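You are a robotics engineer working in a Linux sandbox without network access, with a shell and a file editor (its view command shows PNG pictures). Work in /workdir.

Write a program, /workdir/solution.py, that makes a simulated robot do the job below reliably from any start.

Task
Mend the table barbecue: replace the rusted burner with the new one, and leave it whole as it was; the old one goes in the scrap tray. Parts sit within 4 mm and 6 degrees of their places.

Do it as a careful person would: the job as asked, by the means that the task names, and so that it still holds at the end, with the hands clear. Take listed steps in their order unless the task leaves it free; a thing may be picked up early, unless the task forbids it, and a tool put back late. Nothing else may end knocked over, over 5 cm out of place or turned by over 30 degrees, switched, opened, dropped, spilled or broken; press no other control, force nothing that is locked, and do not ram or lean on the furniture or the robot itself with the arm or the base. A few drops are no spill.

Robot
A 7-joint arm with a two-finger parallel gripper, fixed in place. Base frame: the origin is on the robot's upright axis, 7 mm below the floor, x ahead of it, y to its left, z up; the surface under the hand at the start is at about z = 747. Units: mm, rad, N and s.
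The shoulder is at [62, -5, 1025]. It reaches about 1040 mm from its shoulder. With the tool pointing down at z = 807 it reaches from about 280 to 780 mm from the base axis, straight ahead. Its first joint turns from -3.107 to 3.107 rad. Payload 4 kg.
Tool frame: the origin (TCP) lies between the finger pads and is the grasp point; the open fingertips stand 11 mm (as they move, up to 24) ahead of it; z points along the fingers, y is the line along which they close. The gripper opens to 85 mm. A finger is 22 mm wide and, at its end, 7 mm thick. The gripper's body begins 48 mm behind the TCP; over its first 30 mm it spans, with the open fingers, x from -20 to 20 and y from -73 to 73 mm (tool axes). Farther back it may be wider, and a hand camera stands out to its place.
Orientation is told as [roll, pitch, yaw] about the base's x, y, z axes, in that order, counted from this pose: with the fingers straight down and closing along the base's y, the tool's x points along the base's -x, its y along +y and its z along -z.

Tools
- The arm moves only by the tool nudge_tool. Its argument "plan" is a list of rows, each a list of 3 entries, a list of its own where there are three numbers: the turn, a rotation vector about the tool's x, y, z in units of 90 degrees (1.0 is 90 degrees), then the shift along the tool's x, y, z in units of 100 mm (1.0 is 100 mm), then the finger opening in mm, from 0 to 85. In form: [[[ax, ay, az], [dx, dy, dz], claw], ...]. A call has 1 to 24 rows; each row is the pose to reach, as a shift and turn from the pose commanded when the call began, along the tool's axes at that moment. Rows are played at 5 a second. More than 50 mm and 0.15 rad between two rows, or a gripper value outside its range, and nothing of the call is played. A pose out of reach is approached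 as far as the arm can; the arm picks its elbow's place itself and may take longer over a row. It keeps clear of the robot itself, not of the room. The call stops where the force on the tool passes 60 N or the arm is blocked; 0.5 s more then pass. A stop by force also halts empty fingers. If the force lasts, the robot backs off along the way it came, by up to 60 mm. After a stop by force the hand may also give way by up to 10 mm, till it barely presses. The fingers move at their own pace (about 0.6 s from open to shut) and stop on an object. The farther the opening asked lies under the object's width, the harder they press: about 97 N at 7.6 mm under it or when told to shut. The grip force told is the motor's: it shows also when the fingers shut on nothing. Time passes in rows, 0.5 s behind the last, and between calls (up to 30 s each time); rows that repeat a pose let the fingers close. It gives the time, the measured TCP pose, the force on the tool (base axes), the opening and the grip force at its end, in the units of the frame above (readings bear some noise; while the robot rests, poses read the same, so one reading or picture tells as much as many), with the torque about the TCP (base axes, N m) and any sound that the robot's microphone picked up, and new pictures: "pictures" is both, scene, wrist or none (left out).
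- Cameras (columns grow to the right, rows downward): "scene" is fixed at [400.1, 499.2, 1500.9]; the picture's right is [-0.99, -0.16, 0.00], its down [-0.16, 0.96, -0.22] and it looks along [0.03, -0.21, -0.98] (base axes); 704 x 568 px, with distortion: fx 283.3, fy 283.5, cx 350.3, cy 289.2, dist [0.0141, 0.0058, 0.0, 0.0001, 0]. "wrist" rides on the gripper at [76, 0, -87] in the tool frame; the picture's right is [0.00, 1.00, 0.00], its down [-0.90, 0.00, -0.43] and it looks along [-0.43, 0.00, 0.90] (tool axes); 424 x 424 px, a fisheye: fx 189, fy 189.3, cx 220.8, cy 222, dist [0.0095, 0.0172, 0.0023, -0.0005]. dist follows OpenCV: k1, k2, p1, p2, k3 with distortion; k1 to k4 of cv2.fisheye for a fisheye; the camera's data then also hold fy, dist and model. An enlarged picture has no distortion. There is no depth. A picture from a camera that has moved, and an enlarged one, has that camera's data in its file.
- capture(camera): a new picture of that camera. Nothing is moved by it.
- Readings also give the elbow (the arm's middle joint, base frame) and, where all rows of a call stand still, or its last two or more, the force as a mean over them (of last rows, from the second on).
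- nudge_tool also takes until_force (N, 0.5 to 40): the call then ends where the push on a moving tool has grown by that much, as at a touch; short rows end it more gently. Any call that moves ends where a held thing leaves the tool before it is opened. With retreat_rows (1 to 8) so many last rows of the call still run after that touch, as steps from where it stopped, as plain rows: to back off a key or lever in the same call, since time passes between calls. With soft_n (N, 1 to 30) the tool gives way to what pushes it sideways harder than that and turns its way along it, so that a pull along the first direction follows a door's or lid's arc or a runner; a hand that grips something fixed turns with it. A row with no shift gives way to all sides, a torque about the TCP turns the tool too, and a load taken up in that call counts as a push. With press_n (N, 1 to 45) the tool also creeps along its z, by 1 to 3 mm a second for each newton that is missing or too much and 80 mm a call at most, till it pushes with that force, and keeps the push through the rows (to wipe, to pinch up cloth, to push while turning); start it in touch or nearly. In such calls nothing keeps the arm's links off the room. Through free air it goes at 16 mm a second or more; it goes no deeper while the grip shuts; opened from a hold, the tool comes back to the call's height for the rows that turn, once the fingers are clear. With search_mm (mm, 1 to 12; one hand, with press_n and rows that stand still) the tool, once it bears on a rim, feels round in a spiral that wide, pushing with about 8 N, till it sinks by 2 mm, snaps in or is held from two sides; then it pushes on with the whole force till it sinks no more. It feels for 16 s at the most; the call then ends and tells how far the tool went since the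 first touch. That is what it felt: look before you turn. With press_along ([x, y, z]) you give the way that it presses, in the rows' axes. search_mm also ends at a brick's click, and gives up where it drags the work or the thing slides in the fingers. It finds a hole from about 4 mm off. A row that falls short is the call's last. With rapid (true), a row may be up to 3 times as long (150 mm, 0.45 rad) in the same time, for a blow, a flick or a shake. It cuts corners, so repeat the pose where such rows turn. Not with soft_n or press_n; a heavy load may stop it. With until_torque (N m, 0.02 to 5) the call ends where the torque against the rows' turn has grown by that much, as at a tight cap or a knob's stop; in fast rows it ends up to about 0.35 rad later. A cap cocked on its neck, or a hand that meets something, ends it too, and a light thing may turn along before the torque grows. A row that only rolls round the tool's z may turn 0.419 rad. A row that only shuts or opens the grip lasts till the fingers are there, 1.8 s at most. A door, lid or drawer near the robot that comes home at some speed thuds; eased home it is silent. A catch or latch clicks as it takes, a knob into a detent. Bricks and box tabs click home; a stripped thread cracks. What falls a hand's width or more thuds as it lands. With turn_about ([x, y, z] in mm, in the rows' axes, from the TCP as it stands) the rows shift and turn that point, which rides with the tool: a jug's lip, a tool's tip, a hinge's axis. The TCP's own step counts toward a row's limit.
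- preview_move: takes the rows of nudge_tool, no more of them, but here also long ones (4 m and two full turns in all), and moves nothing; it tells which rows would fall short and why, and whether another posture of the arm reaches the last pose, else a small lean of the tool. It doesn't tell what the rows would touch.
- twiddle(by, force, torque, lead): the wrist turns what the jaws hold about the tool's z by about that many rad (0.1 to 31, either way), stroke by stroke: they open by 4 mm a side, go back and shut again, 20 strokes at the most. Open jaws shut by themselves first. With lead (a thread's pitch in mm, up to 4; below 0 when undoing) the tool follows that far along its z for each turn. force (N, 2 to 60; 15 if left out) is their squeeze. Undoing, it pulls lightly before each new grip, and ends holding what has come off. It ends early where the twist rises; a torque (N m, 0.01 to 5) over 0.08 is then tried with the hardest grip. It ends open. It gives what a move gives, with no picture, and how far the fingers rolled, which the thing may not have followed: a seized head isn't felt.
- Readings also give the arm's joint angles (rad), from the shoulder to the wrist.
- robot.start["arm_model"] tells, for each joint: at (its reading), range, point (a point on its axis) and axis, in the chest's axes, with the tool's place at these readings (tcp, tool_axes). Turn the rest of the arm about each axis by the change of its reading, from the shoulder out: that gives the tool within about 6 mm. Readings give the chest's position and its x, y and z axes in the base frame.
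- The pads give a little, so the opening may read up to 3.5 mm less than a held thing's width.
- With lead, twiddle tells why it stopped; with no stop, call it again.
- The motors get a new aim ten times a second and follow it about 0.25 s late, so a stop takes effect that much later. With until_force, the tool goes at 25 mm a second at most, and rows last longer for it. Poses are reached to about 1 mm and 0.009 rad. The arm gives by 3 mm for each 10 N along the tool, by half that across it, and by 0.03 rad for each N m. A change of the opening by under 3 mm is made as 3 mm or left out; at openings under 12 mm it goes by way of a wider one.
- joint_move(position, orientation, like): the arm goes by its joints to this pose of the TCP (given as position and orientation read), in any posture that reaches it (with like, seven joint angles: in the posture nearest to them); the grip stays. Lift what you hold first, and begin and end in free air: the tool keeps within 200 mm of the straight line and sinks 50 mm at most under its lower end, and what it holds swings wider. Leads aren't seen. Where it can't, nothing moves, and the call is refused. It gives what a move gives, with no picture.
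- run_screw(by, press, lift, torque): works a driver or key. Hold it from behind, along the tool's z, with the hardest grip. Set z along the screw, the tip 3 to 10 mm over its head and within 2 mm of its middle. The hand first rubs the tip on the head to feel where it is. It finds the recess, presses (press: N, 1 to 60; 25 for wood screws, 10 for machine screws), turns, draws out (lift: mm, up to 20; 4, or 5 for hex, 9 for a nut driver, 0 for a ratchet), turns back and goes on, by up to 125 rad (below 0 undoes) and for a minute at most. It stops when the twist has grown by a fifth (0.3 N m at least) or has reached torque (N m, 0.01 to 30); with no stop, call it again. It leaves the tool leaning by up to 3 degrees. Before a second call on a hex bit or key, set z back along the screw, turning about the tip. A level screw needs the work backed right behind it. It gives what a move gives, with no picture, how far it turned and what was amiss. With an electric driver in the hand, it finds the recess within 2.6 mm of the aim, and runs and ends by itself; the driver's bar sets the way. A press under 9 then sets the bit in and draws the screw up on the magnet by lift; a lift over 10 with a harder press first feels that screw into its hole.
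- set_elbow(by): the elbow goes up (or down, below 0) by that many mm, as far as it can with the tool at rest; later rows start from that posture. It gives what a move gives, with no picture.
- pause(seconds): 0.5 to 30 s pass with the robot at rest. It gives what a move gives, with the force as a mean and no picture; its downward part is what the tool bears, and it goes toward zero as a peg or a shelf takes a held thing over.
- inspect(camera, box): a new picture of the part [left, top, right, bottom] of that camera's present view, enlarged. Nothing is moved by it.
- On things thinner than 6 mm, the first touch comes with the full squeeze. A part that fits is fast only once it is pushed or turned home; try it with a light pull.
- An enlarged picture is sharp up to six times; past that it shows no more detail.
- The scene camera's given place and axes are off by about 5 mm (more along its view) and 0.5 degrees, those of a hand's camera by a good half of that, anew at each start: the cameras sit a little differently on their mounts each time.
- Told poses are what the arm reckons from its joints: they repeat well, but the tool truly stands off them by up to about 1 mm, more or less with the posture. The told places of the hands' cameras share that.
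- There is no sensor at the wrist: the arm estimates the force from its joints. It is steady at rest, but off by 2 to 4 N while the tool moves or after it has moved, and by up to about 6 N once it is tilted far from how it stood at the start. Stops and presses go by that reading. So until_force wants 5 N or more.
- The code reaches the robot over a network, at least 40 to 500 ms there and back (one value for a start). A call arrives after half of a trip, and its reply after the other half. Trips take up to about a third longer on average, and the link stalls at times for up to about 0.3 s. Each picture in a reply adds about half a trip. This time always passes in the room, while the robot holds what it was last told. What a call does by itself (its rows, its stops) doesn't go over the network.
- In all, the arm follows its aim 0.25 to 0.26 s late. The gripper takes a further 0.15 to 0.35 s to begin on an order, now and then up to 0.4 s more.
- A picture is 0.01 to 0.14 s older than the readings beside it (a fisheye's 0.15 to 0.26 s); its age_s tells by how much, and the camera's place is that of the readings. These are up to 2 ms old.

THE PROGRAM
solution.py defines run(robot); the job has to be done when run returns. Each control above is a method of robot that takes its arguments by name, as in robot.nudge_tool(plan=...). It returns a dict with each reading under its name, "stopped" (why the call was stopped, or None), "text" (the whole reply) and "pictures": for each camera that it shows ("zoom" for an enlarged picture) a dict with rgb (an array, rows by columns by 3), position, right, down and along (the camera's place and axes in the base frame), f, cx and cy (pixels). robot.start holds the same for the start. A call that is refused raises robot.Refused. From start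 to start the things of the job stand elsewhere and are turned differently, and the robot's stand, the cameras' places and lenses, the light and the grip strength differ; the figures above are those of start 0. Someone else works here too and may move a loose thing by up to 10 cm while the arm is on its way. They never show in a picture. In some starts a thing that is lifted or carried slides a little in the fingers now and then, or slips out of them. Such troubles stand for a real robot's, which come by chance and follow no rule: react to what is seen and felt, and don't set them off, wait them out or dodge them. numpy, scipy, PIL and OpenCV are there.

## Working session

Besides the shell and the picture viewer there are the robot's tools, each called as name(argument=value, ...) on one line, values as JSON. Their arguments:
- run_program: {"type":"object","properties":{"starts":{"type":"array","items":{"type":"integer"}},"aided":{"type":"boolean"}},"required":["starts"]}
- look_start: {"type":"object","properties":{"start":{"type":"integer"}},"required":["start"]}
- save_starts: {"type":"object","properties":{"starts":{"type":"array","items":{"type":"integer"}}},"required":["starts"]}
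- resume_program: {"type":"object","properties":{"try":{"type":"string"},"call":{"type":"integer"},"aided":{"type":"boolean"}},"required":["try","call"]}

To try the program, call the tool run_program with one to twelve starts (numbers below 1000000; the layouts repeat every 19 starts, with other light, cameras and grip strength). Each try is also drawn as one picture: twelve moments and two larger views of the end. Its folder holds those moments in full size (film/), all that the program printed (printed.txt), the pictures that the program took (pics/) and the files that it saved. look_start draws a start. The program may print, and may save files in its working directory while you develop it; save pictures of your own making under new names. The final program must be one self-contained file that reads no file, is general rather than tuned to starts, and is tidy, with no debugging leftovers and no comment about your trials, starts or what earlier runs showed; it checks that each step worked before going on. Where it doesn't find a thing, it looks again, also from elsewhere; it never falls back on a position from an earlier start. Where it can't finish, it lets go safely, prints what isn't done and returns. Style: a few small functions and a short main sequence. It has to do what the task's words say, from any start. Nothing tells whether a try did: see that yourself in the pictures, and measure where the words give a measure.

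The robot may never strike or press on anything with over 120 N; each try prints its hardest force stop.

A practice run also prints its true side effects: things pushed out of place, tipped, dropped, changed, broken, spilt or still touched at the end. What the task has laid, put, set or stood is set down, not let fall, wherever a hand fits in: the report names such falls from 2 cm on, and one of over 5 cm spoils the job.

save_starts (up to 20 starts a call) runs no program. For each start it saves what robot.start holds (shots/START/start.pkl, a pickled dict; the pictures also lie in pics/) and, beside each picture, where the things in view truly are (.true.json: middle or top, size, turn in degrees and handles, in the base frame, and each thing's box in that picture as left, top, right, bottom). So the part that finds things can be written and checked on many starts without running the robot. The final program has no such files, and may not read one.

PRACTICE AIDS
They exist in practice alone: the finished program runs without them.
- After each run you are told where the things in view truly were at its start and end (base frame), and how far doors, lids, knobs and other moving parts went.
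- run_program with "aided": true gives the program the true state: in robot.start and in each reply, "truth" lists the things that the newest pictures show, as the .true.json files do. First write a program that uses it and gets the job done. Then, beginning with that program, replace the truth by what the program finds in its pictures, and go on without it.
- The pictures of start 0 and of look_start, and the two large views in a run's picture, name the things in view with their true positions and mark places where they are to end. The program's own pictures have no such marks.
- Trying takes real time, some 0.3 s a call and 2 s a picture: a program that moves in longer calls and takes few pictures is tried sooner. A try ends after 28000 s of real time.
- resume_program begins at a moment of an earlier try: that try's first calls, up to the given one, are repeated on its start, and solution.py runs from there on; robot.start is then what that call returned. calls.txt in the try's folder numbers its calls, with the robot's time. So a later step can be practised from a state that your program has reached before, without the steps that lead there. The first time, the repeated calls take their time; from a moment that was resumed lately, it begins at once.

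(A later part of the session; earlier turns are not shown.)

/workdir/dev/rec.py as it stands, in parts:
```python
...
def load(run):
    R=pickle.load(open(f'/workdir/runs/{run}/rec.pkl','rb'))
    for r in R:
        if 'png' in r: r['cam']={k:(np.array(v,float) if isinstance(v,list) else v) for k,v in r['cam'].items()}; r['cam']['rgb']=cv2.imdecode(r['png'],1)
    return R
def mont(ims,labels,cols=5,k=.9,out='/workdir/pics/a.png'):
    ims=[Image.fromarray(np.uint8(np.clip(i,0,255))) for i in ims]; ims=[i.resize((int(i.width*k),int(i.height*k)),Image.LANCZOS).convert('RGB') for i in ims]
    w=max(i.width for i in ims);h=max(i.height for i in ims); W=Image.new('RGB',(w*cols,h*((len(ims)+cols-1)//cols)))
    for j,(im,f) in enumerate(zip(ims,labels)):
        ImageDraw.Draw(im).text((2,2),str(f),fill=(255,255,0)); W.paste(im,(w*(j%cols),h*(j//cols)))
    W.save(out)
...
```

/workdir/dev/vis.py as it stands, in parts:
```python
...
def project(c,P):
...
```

```bash
cd /workdir; for s in 1 3 8 12; do echo "== $s"; grep -E "new|down|^on |^in |drag|tent2|SLI|STOP" runs/020_start$s/log.txt | cut -c1-170; done
```

```text
== 1
pin down 85.3 [ 178. -137.   34.] F [-3. -1.  4.] M [-0.   0.2  0.2] o 14.1  
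new [ 274.   15. -120.] -49.0 0
low new 127.0 [274.  14. -44.] F [0. 1. 1.] M [-0.1  0.3  0.2] o 30.3  inhand [ 1.  0. 76.] tilt 0 yaw -3 B [ 274.   15. -120.]
at new 129.8 [ 274.   14. -103.] F [ 0. -0.  0.] M [0.3 0.3 0. ] o 30.3  
took new 131.2 [ 274.   14. -103.] F [0. 0. 0.] M [0.3 0.3 0. ] o 19.2  inhand [ 0.  0. 17.] tilt 0 yaw -3 B [ 274.   15. -120.]
above new 136.3 [90.  0. 54.] F [ 1. -1. -1.] M [0.3 0.5 0.1] o 19.2  inhand [-1.  0. 26.] tilt 10 yaw 1 B [91. -0. 28.]
in 140.0 [ 90.   1. -20.] F [ 1. -0. -0.] M [0.2 0.3 0. ] o 19.2  
down 143.0 [ 90.  12. -44.] F [ 0. -0.  1.] M [0.3 0.2 0.1] o 19.2 S inhand [-1.  0. 25.] tilt 0 yaw 0 B [ 90.  12. -69.]
on 145.3 [ 90.  -4. -44.] F [ 0.  0. -0.] M [0.1 0.3 0.2] o 19.2 S inhand [-2.  0. 24.] tilt 0 yaw 0 B [ 90.  -5. -69.]
left new 148.1 [90. -4.  1.] F [-0.  0.  1.] M [0.1 0.2 0. ] o 35.5  inhand [-2. -0. 70.] tilt 0 yaw 0 B [ 90.  -5. -69.]
see tent2 193.2 [-160.    3.   70.] F [ 1. -0. -0.] M [0.1 0.4 0.2] o 22.9  inhand [25.  9. 56.] tilt 0 yaw -87 B [-134.   -1.   14.]
at tent2 196.7 [-176.   -4.   20.] F [1. 0. 7.] M [0.1 0.1 0.2] o 70.7  
STOP 198.6 stopped in row 1: the held thing left the tool; the commanded pose is 
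SLIP tent_in [-178.   -4.   43.] (array([-134.,    3.,   14.]), 0, -81)
see tent2 204.8 [-178.   -6.   68.] F [-0.  0. -2.] M [-0.   0.2 -0.1] o 56.2  inhand [44. -1.  9.] tilt 0 yaw -85 B [-134.   -2.   58.]
at tent2 208.4 [-183.   -8.   51.] F [ 0. -0.  1.] M [0.1 0.3 0.1] o 70.3  
took tent2 209.9 [-183.   -8.   50.] F [ 1. -0.  1.] M [0.1 0.3 0.2] o 0.0  inhand [42.  3. 36.] tilt 0 yaw -75 B [-141.   -6.   14.]
SLIP tent_in [-182.  -10.   70.] (array([-141.,   -6.,   14.]), 0, -75)
see tent2 216.5 [-183.  -10.   70.] F [-0.  0.  1.] M [0.1 0.2 0.2] o 40.0  inhand [42.  4. 55.] tilt 0 yaw -74 B [-141.  -10.   14.]
at tent2 219.7 [-190.  -29.   20.] F [ 2. -2.  9.] M [-0.2  0.1  0. ] o 70.3  
took tent2 221.6 [-191.  -31.   24.] F [ 2. -3. 13.] M [-0.2 -0.1 -0.1] o 56.2  inhand [54. -1.  9.] tilt 1 yaw -71 B [-140.  -13.   14.]
over tent2 228.5 [ 93. -54. -18.] F [-0.  0. -0.] M [-0.   0.1  0.1] o 56.2  inhand [54. -1.  8.] tilt 1 yaw 2 B [ 92.  -0. -26.]
SLID tent2 [-3. -2.  0.] 1
put tent2 230.7 [ 92. -52. -20.] F [ 0. -0. -0.] M [0.2 0.2 0.3] o 56.2 S 
left tent2 233.1 [ 92. -52.  26.] F [-0. -1.  0.] M [ 0.   0.2 -0. ] o 70.3  inhand [54. -1. 55.] tilt 0 yaw 1 B [ 91.   2. -29.]
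== 3
pin down 88.6 [ 179. -137.   34.] F [-2.  2.  3.] M [ 0.1 -0.1  0.2] o 14.1  
new [ 253.   35. -119.] 129.0 0
new [ 253.   35. -119.] 129.0 0
low new 140.6 [253.  34. -44.] F [1. 0. 1.] M [-0.1  0.1 -0. ] o 29.7  inhand [-1. -0. 76.] tilt 0 yaw 178 B [ 253.   35. -119.]
at new 143.6 [ 253.   35. -103.] F [ 0. -0. -0.] M [ 0.  -0.1  0. ] o 29.7  
took new 144.8 [ 253.   35. -103.] F [ 1. -0.  0.] M [0.2 0.  0. ] o 19.1  inhand [ 0. -0. 16.] tilt 0 yaw 178 B [ 253.   34. -119.]
above new 154.6 [90. -0. 56.] F [-1. -0. -1.] M [ 0.2 -0.1 -0. ] o 19.1  inhand [-2.  1. 16.] tilt 6 yaw 0 B [90. -2. 40.]
in 158.4 [ 89.   2. -21.] F [-1. -1. -1.] M [ 0.1 -0.2 -0.1] o 19.1  
down 161.3 [ 90.  12. -51.] F [-0.  0.  3.] M [-0.4 -0.1 -0.1] o 19.1  inhand [-1.  0. 15.] tilt 1 yaw 0 B [ 90.  11. -66.]
on 163.1 [ 89.  -8. -52.] F [ 2. -0. -0.] M [-0.3 -0.   0.2] o 19.1  inhand [-2. -1. 16.] tilt 1 yaw 0 B [ 89. -10. -68.]
left new 165.9 [89. -8. -8.] F [ 1. -1.  1.] M [ 0.1  0.2 -0. ] o 36.7  inhand [-2.  0. 61.] tilt 0 yaw 0 B [ 90.  -9. -69.]
see tent2 215.6 [-138.    5.   70.] F [-0. -0.  1.] M [-0. -0.  0.] o 22.9  inhand [59. 12. 56.] tilt 0 yaw -68 B [-79.  14.  15.]
MOVED tent2 [-79.  14.  15.] 0
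see tent2 217.5 [-116.   19.   74.] F [-1. -1.  0.] M [ 0.1 -0.1 -0. ] o 22.9  inhand [36. 11. 59.] tilt 0 yaw -68 B [-79.  14.  15.]
at tent2 221.1 [-123.   -6.   19.] F [ 0. -2.  4.] M [ 0.2 -0.4  0. ] o 71.9  
took tent2 222.6 [-124.   -7.   23.] F [ 0. -2. 10.] M [-0.2 -0.2 -0.1] o 57.2  inhand [50. -0.  8.] tilt 0 yaw -65 B [-79.  14.  15.]
over tent2 229.8 [ 93. -53. -18.] F [ 1. -1. -0.] M [-0.   0.2  0.1] o 57.2  inhand [50.  0.  9.] tilt 0 yaw 2 B [ 92.  -3. -26.]
SLID tent2 [-6. -6.  0.] 0
put tent2 232.4 [ 91. -47. -25.] F [ 1. -3.  0.] M [ 0.4 -0.1 -0. ] o 57.2 S 
left tent2 234.9 [ 91. -47.  19.] F [ 0. -1. -1.] M [ 0.2 -0.  -0. ] o 71.5  inhand [50. -0. 51.] tilt 2 yaw 1 B [ 90.   2. -31.]
== 8
SLID tent [ 2. -1.  0.] 0
pin down 89.5 [ 178. -138.   36.] F [-2. -1.  9.] M [-0.3 -0.   0.1] o 14.0  
new [ 248.  -51. -120.] 139.0 0
new [ 248.  -51. -120.] 139.0 0
drag 65 71 0 7
over drag 147.1 [253. -91. -69.] F [-0.  1.  2.] M [-0.2 -0.   0. ] o 24.1  inhand [-40.   0.  51.] tilt 0 yaw -172 B [ 248.  -51. -120.]
at drag 150.3 [ 254.  -91. -105.] F [1. 1. 3.] M [-0.3  0.2 -0. ] o 24.1 S 
took drag 152.5 [ 254.  -91. -104.] F [-0.  0.  0.] M [-0.1  0.  -0.1] o 18.9  inhand [-40.   0.  16.] tilt 0 yaw -172 B [ 248.  -51. -120.]
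dragged 153.6 [ 262.  -91. -104.] F [-0.  2.  2.] M [-0.5 -0.2 -0.1] o 18.9  inhand [-41.  -0.  16.] tilt 0 yaw -172 B [ 256.  -50. -120.]
new [ 256.  -50. -120.] 139.0 0
new [ 256.  -50. -120.] 139.0 0
low new 165.2 [256. -50. -44.] F [1. 1. 2.] M [-0.   0.2 -0. ] o 30.4  inhand [-0. -0. 75.] tilt 0 yaw -172 B [ 256.  -50. -120.]
at new 168.4 [ 256.  -50. -103.] F [0. 1. 2.] M [-0.2  0.  -0. ] o 30.4  
took new 169.7 [ 256.  -50. -103.] F [0. 0. 2.] M [ 0.1 -0.1  0. ] o 18.9  inhand [ 0.  0. 17.] tilt 0 yaw -172 B [ 256.  -50. -120.]
above new 179.7 [90.  0. 55.] F [ 2.  1. -2.] M [-0.1  0.2 -0.1] o 18.9  inhand [-1.  0. 16.] tilt 0 yaw 0 B [90. -1. 39.]
in 183.6 [ 89.   1. -20.] F [ 1.  0. -1.] M [-0.  0.  0.] o 18.9  
down 186.8 [ 89.  12. -53.] F [ 1.  0. -1.] M [-0.1 -0.   0.1] o 18.9  inhand [-1.  1. 16.] tilt 0 yaw 0 B [ 90.  11. -69.]
on 188.7 [ 89.  -8. -52.] F [ 2.  2. -2.] M [-0.2  0.2 -0.3] o 18.9  inhand [-1.  1. 16.] tilt 0 yaw 0 B [ 90.  -9. -68.]
left new 191.7 [89. -8. -7.] F [ 0.  0. -1.] M [ 0.   0.1 -0.1] o 36.4  inhand [-1.  1. 62.] tilt 0 yaw 0 B [ 90.  -9. -69.]
see tent2 256.9 [-200.   -1.   71.] F [3. 1. 0.] M [-0.2  0.4 -0. ] o 23.1  inhand [58. -1. 56.] tilt 0 yaw -90 B [-142.   -1.   15.]
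at tent2 260.5 [-200.   -1.   14.] F [ 2. -0.  3.] M [-0.1  0.2 -0.1] o 69.6  
took tent2 262.4 [-200.   -1.   14.] F [ 2. -1.  3.] M [ 0.   0.3 -0.1] o 56.0  inhand [57.  0. -0.] tilt 0 yaw -90 B [-143.   -2.   15.]
over tent2 270.3 [ 90. -58. -16.] F [1. 1. 0.] M [-0.4  0.1  0. ] o 56.0  inhand [56. -0. -1.] tilt 0 yaw 0 B [ 90.  -1. -16.]
put tent2 272.2 [ 90. -57. -35.] F [ 1.  0. -0.] M [-0.3  0.2 -0.1] o 56.0  
left tent2 275.0 [ 90. -58.  11.] F [ 1.  1. -1.] M [-0.3  0.2 -0.1] o 70.3  inhand [56. -0. 46.] tilt 0 yaw 1 B [ 90.  -1. -36.]
== 12
pin down 87.0 [ 179. -137.   37.] F [ 0. -1.  9.] M [-0.2 -0.1 -0.1] o 13.5  
new [ 245.   77. -120.] 80.0 0
new [ 245.   77. -120.] 80.0 0
drag 61 81 0 7
over drag 136.8 [265. 156. -67.] F [0. 1. 2.] M [-0.1 -0.   0. ] o 23.1  inhand [80.  0. 52.] tilt 0 yaw 166 B [ 245.   77. -120.]
at drag 139.5 [ 265.  156. -104.] F [0. 1. 4.] M [-0.3 -0.  -0.1] o 23.1  
took drag 141.5 [ 265.  156. -104.] F [2. 0. 4.] M [-0.3 -0.  -0.1] o 18.8  inhand [80.  0. 15.] tilt 0 yaw 166 B [ 245.   77. -120.]
dragged 142.6 [ 276.  156. -104.] F [-3. -0.  3.] M [ 0.1 -0.1  0.1] o 18.8  inhand [80.  1. 15.] tilt 1 yaw 166 B [ 255.   77. -120.]
new [ 256.   77. -120.] 80.0 0
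new [ 256.   77. -120.] 80.0 0
low new 154.8 [255.  77. -43.] F [1. 2. 2.] M [-0.3  0.2 -0.1] o 30.0  inhand [-0. -1. 75.] tilt 0 yaw 166 B [ 256.   77. -120.]
at new 157.6 [ 256.   78. -103.] F [-1.  1.  3.] M [-0.2  0.   0.2] o 30.0  
took new 158.9 [ 257.   77. -103.] F [0. 1. 2.] M [-0.1  0.1 -0. ] o 18.8  inhand [101.   1.  16.] tilt 0 yaw 166 B [ 230.  -22. -120.]
above new 168.0 [90.  0. 54.] F [-1.  0.  2.] M [-0.1 -0.1  0.1] o 18.8  inhand [100.   0.  16.] tilt 0 yaw 0 B [ 90. 102.  37.]
in 171.6 [ 89.   2. -15.] F [-1. -2.  8.] M [ 0.8 -0.  -0.1] o 18.8  
down 174.4 [ 90.  12. -49.] F [-0. -2.  5.] M [ 0.5  0.1 -0. ] o 18.8  inhand [ 85.   0. -36.] tilt 32 yaw 0 B [ 90.  97. -11.]
on 176.0 [ 90.  -8. -52.] F [ 0.  1. -0.] M [-0.2  0.1 -0. ] o 18.8  inhand [ 85.  -1. -36.] tilt 31 yaw 0 B [ 89.  78. -15.]
left new 178.7 [90. -9. -6.] F [0. 1. 2.] M [-0.3 -0.   0.1] o 36.0  inhand [45.  1. 33.] tilt 23 yaw 0 B [ 91.  37. -39.]
see tent2 183.7 [-200.   -0.   74.] F [-0.  0.  2.] M [ 0.   0.  -0.1] o 36.0  inhand [58. -1. 58.] tilt 0 yaw -90 B [-141.    0.   15.]
at tent2 187.0 [-199.    1.   16.] F [0. 1. 2.] M [-0.1 -0.1  0. ] o 68.6  
took tent2 188.9 [-199.    1.   16.] F [0. 2. 2.] M [-0.2  0.  -0. ] o 55.1  inhand [57. -0.  1.] tilt 0 yaw -90 B [-141.    0.   15.]
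over tent2 196.2 [ 90. -57. -14.] F [ 0. -1.  5.] M [ 0.6 -0.1 -0.1] o 55.1  inhand [56. -0. -0.] tilt 3 yaw 0 B [ 90.   0. -12.]
put tent2 198.1 [ 90. -57. -27.] F [0. 1. 4.] M [-0.7 -0.1  0. ] o 55.1 S 
left tent2 200.7 [ 90. -58.  19.] F [1. 2. 0.] M [-0.4  0.  -0. ] o 68.6  inhand [53. -0. 40.] tilt 7 yaw 0 B [ 90.  -3. -21.]
```

View /workdir/start0/pics/000_scene.png

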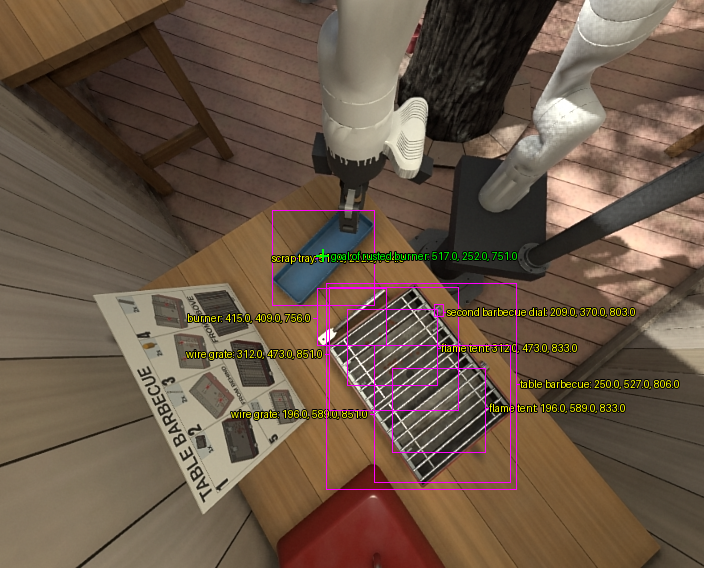

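```bash
cd /workdir; python3 dev/rec.py 020_start4 "overview,cal0,cal1,cal2,side,see grate,see tent,see pin,see old,tray,see new,low new,above new,down,on,left new" 5 0.8
```

```text
(no output)
```

View /workdir/pics/a.png

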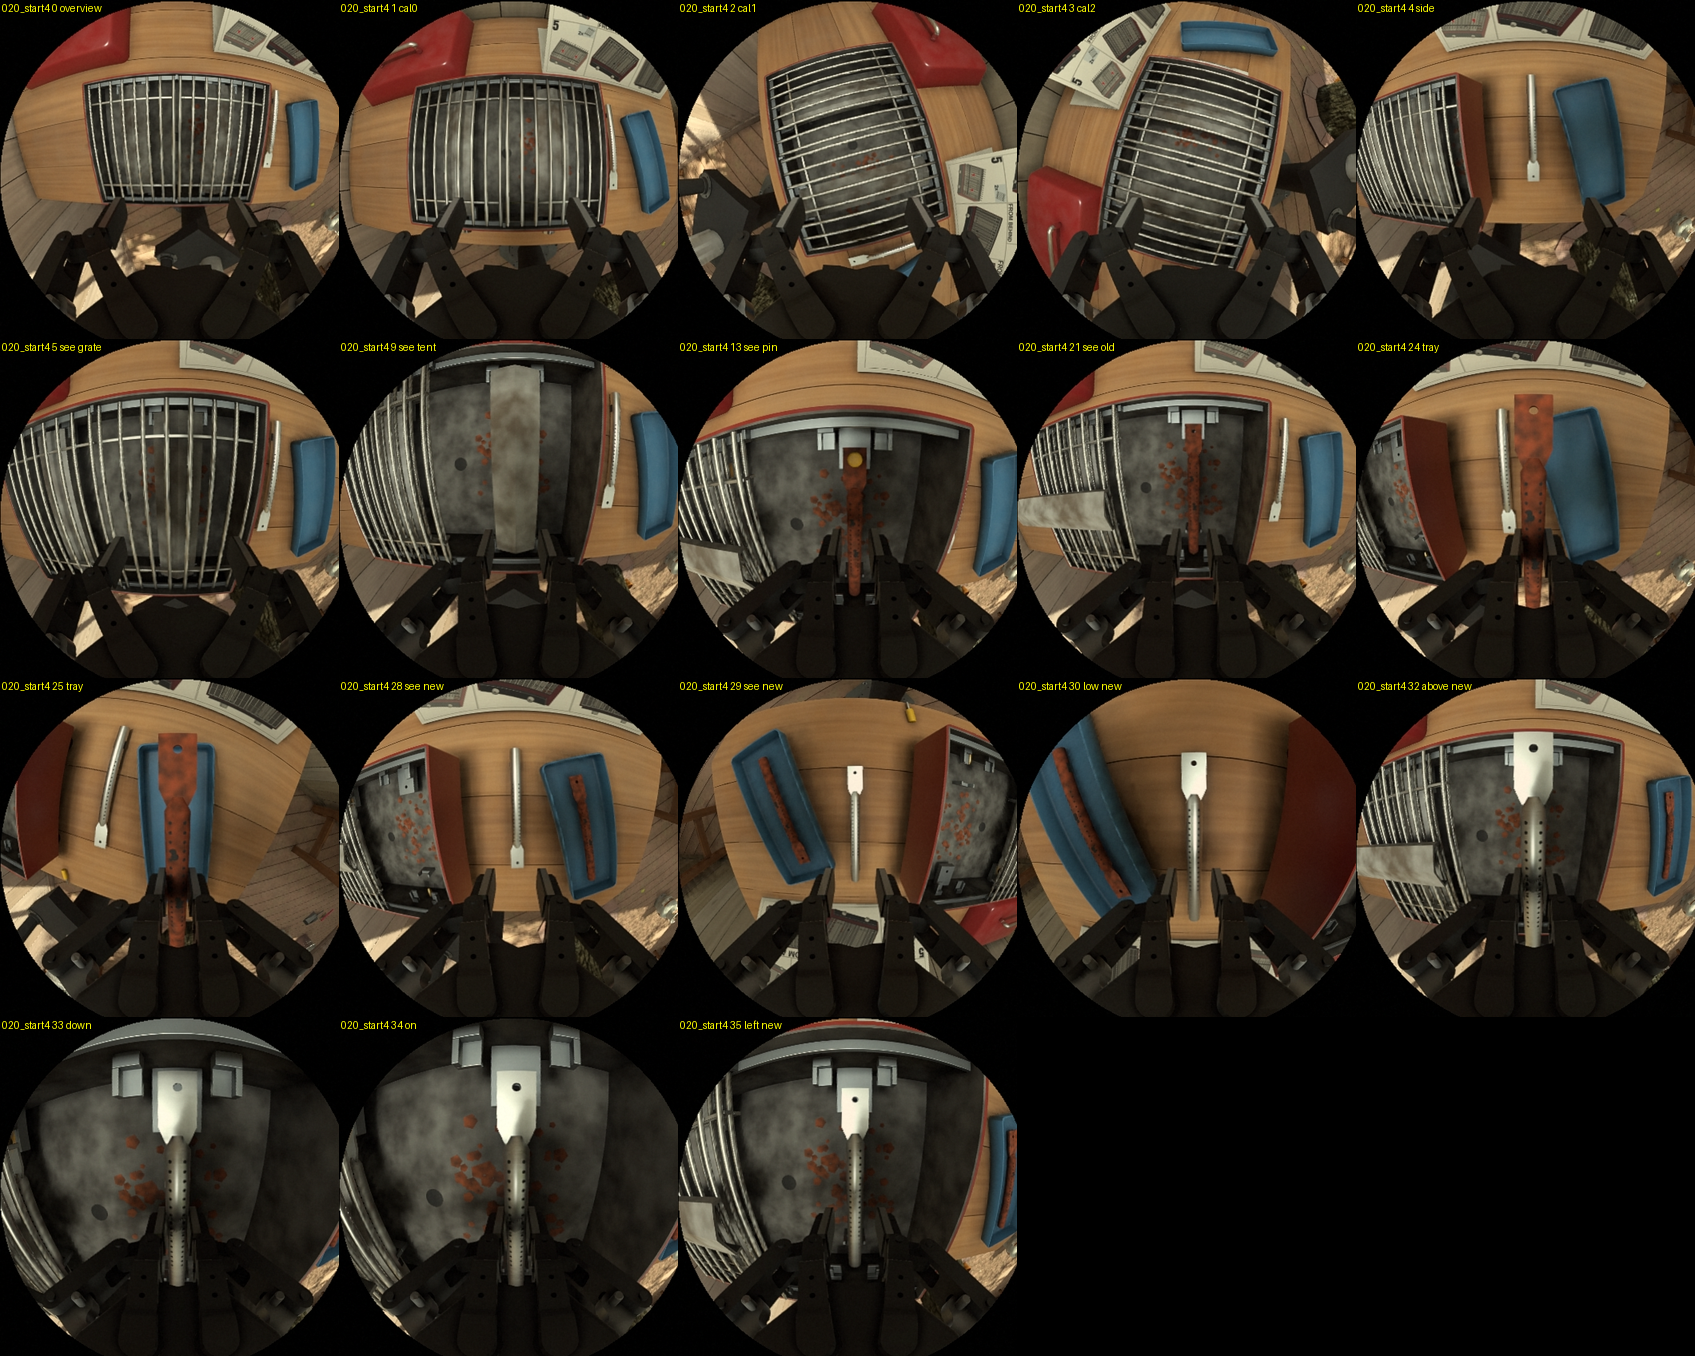

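```bash
cd /workdir; cat > dev/lay.py <<'E'
import sys; sys.path.insert(0,'dev')
from vis import *
import pickle
from rec import mont
from scipy.spatial.transform import Rotation as Rot
def wrap(a): return (a+np.pi)%(2*np.pi)-np.pi
def frame(T):
    g=[np.array(t['centre']) for t in T if t['name']=='wire grate']; G=[t for t in T if t['name']=='wire grate'][0]
    s=G['size'][1]/261; c=(g[0]+g[1])/2; d=g[1]-g[0]; yaw=np.arctan2(d[1],d[0]); yaw=np.radians(G['yaw'])+wrap(2*(yaw-np.radians(G['yaw'])))/4
    return c+[0,0,15.6*s],yaw,s
def truth(n):
    T=json.load(open(f'shots/{n}/pics/000_scene.true.json')); return T if isinstance(T,list) else T['things']
if __name__=='__main__':
    ims=[];L=[]
    for n in range(19):
        T=truth(n); TB,yaw,s=frame(T); RB=Rot.from_rotvec([0,0,yaw]).as_matrix(); c=load(f'shots/{n}/pics/000_scene')
        X,Y=np.meshgrid(np.arange(-620,620,3.),np.arange(520,-560,-3.)); P=np.stack([X,Y,X*0-128.6*s],-1)@RB.T+TB
        uv=project(c,P).astype(np.float32); im=cv2.remap(c['rgb'],uv[...,0],uv[...,1],1)
        px=lambda x,y:(int((x+620)/3),int((520-y)/3))
        cv2.rectangle(im,px(-182*s,-137*s),px(182*s,137*s),(0,255,0),1); sh=RB.T@(np.array([60,0,1025])-TB); cv2.circle(im,px(*sh[:2]),4,(0,255,255),-1); cv2.circle(im,px(*sh[:2]),int(600/3),(0,255,255),1)
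        cv2.circle(im,px(-330,0),3,(255,0,255),-1)
        ims.append(im); L.append(n)
        pin=np.array([90,96,-50])*s
        print(n,round(s,2),sh.round(),[int(np.linalg.norm(pin+330*np.array([0,-np.sin(a),np.cos(a)])-sh)) for a in np.radians([0,30,40,45,50,60])])
    mont(ims,L,5,.9)
E
python3 dev/lay.py; python3 -c "
import pickle;s=pickle.load(open('shots/0/start.pkl','rb'));print(s['arm_model'])"
```

```text
0 0.92 [ 238. -513.  160.] [632, 469, 421, 399, 381, 353]
1 1.0 [ 262. -555.  151.] [685, 522, 474, 452, 434, 405]
2 0.93 [ 334. -465.  168.] [619, 468, 425, 407, 391, 370]
3 1.01 [ 273. -559.  150.] [693, 531, 483, 461, 443, 414]
4 0.95 [ 160. -556.  156.] [663, 494, 443, 421, 401, 370]
5 0.99 [ 327. -460.  148.] [618, 465, 420, 401, 384, 360]
6 1.03 [ 306. -382.  152.] [541, 389, 346, 327, 312, 291]
7 0.99 [ 225. -383.  152.] [513, 351, 303, 281, 263, 238]
8 1.0 [ 204. -529.  150.] [647, 480, 430, 408, 388, 358]
9 1.05 [ 206. -565.  147.] [688, 521, 471, 448, 428, 398]
10 1.0 [ 155. -380.  152.] [497, 328, 276, 253, 232, 204]
11 0.95 [ 191. -526.  160.] [637, 470, 420, 398, 379, 350]
12 0.98 [ 249. -419.  158.] [551, 391, 344, 323, 306, 281]
13 0.93 [ 256. -571.  167.] [692, 529, 482, 461, 442, 415]
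14 1.07 [ 197. -355.  140.] [487, 322, 271, 249, 229, 201]
15 1.01 [ 167. -566.  160.] [677, 508, 458, 436, 416, 387]
16 0.98 [ 198. -468.  159.] [586, 419, 370, 348, 328, 300]
17 1.01 [ 112. -424.  161.] [534, 363, 311, 288, 268, 240]
18 0.97 [ 276. -375.  166.] [517, 364, 320, 301, 286, 267]
{'at': [0.46094, 0.36268, -0.22707, 1.3097, 0.07994, 1.47742, 2.46091], 'range': [[-3.05433, 3.05433], [-2.19911, 2.19911], [-3.05433, 3.05433], [0.03491, 2.53073], [-3.05433, 3.05433], [-2.04204, 2.04204], [-3.05433, 3.05433]], 'point': [[60.0, 0.0, -128.4], [62.4, -4.8, 0.0], [132.1, 22.7, 196.7], [195.0, 60.9, 393.9], [352.2, 196.5, 375.1], [434.1, 263.1, 365.3], [434.0, 263.3, 197.8]], 'axis': [[0.0, 0.0, 1.0], [-0.4448, 0.8956, 0.0], [-0.3178, -0.1578, -0.9349], [-0.6219, 0.779, 0.0799], [-0.7735, -0.627, 0.0926], [-0.6297, 0.7768, 0.0003], [-0.0003, -0.0006, 1.0]], 'slides': [False, False, False, False, False, False, False], 'tcp': [434.0, 263.4, 55.8], 'tool_axes': [[-1.0, -0.0005, -0.0003], [-0.0005, 1.0, 0.0006], [0.0003, 0.0006, -1.0]]}
```

View /workdir/pics/a.png

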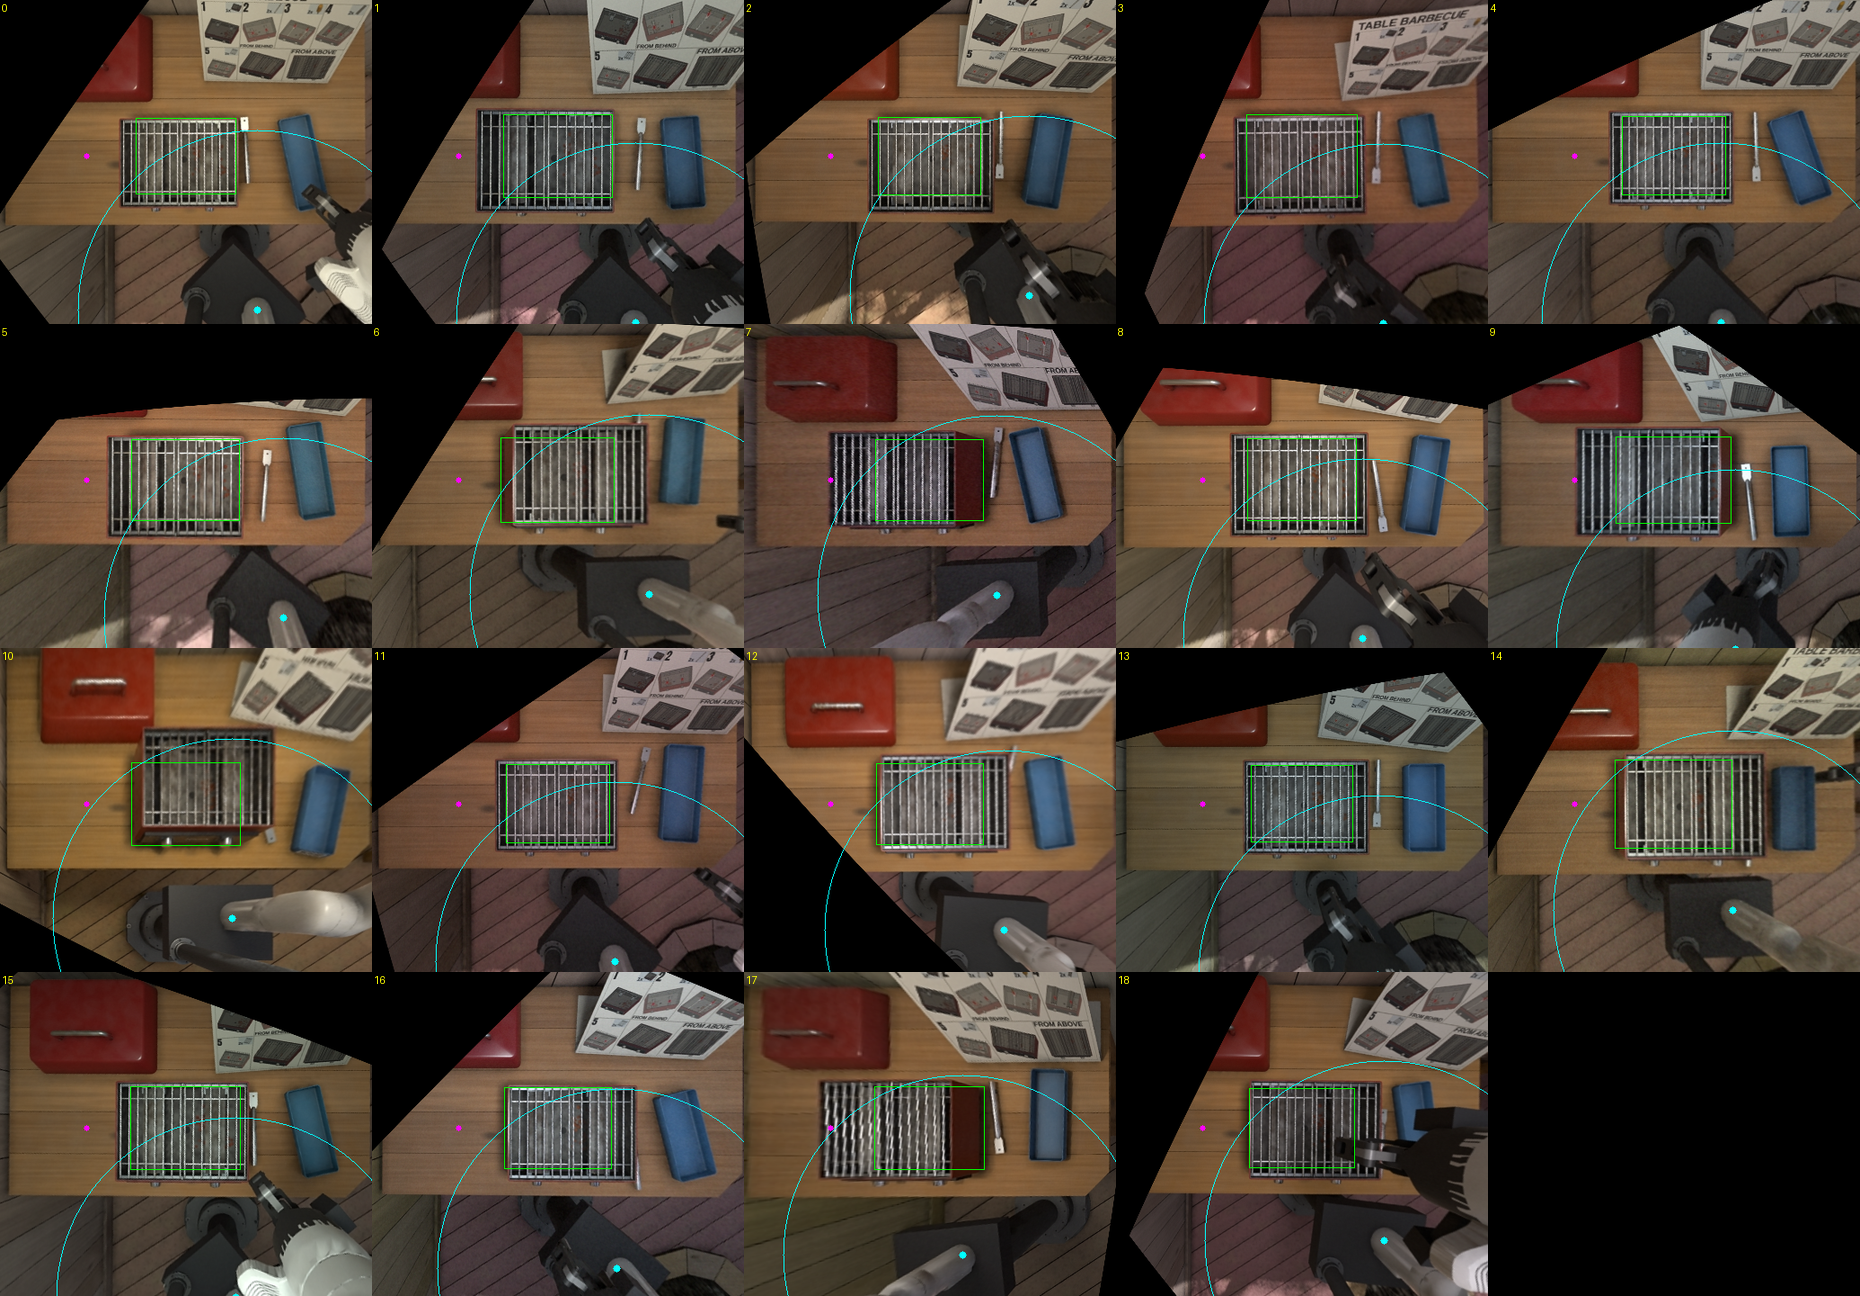

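```bash
cd /workdir; cat > dev/t.py <<'E'
from lay import *
ims=[];L=[]
for n in range(19):
    T=truth(n); TB,yaw,s=frame(T); c=load(f'shots/{n}/pics/000_scene'); print(n,round(np.degrees(yaw)),TB.round(),c['position'].round(),c['along'].round(2))
    if n in (0,2,5,6,10,13):
        im=c['rgb'].copy()
        for x in range(-300,101,100):
            for y in range(-100,401,100):
                u,v=project(c,[x,y,740]); cv2.circle(im,(int(u),int(v)),2,(0,255,0) if x or y else (255,0,255),-1)
        ims.append(im);L.append(n)
mont(ims,L,3,.9)
E
python3 dev/t.py
```

```text
0 -45 [254. 531. 865.] [ 400.  499. 1501.] [ 0.03 -0.21 -0.98]
1 -46 [275. 575. 874.] [ 400.  499. 1344.] [ 0.04 -0.21 -0.98]
2 -42 [122. 569. 857.] [ 220.  649. 1331.] [-0.03 -0.37 -0.93]
3 -49 [301. 574. 875.] [ 400.  648. 1506.] [ 0.14 -0.47 -0.87]
4 -45 [341. 506. 869.] [ 400.  499. 1503.] [-0.12 -0.33 -0.94]
5 -52 [218. 542. 877.] [ 398.  499. 1350.] [-0.43 -0.39 -0.81]
6 -91 [448. 298. 873.] [ 399.  648. 1514.] [-0.28 -0.43 -0.86]
7 -93 [454. 204. 873.] [ 399. -498. 1506.] [-0.28  0.55 -0.79]
8 -49 [326. 500. 875.] [ 399.  499. 1346.] [-0.27 -0.18 -0.95]
9 -131 [ 622. -217.  878.] [ 400. -498. 1359.] [-0.09  0.44 -0.89]
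10 -90 [440. 154. 873.] [  52.  499. 1505.] [ 0.56 -0.28 -0.78]
11 -51 [347. 480. 865.] [ 400.  499. 1499.] [-0.09 -0.3  -0.95]
12 -86 [460. 278. 867.] [ 402.  498. 1500.] [ 0.47 -0.44 -0.76]
13 -40 [232. 602. 858.] [ 219.  649. 1333.] [-0.15 -0.28 -0.95]
14 -92 [421. 186. 885.] [ 399.  499. 1523.] [-0.25 -0.41 -0.88]
15 -40 [298. 540. 865.] [ 399.  499. 1496.] [-0.31 -0.18 -0.93]
16 -51 [300. 448. 866.] [ 220.  649. 1499.] [-0.04 -0.4  -0.91]
17 -96 [493.  68. 864.] [ 401. -647. 1495.] [ 0.18  0.75 -0.64]
18 -83 [398. 320. 859.] [ 400.  499. 1332.] [-0.13 -0.37 -0.92]
```

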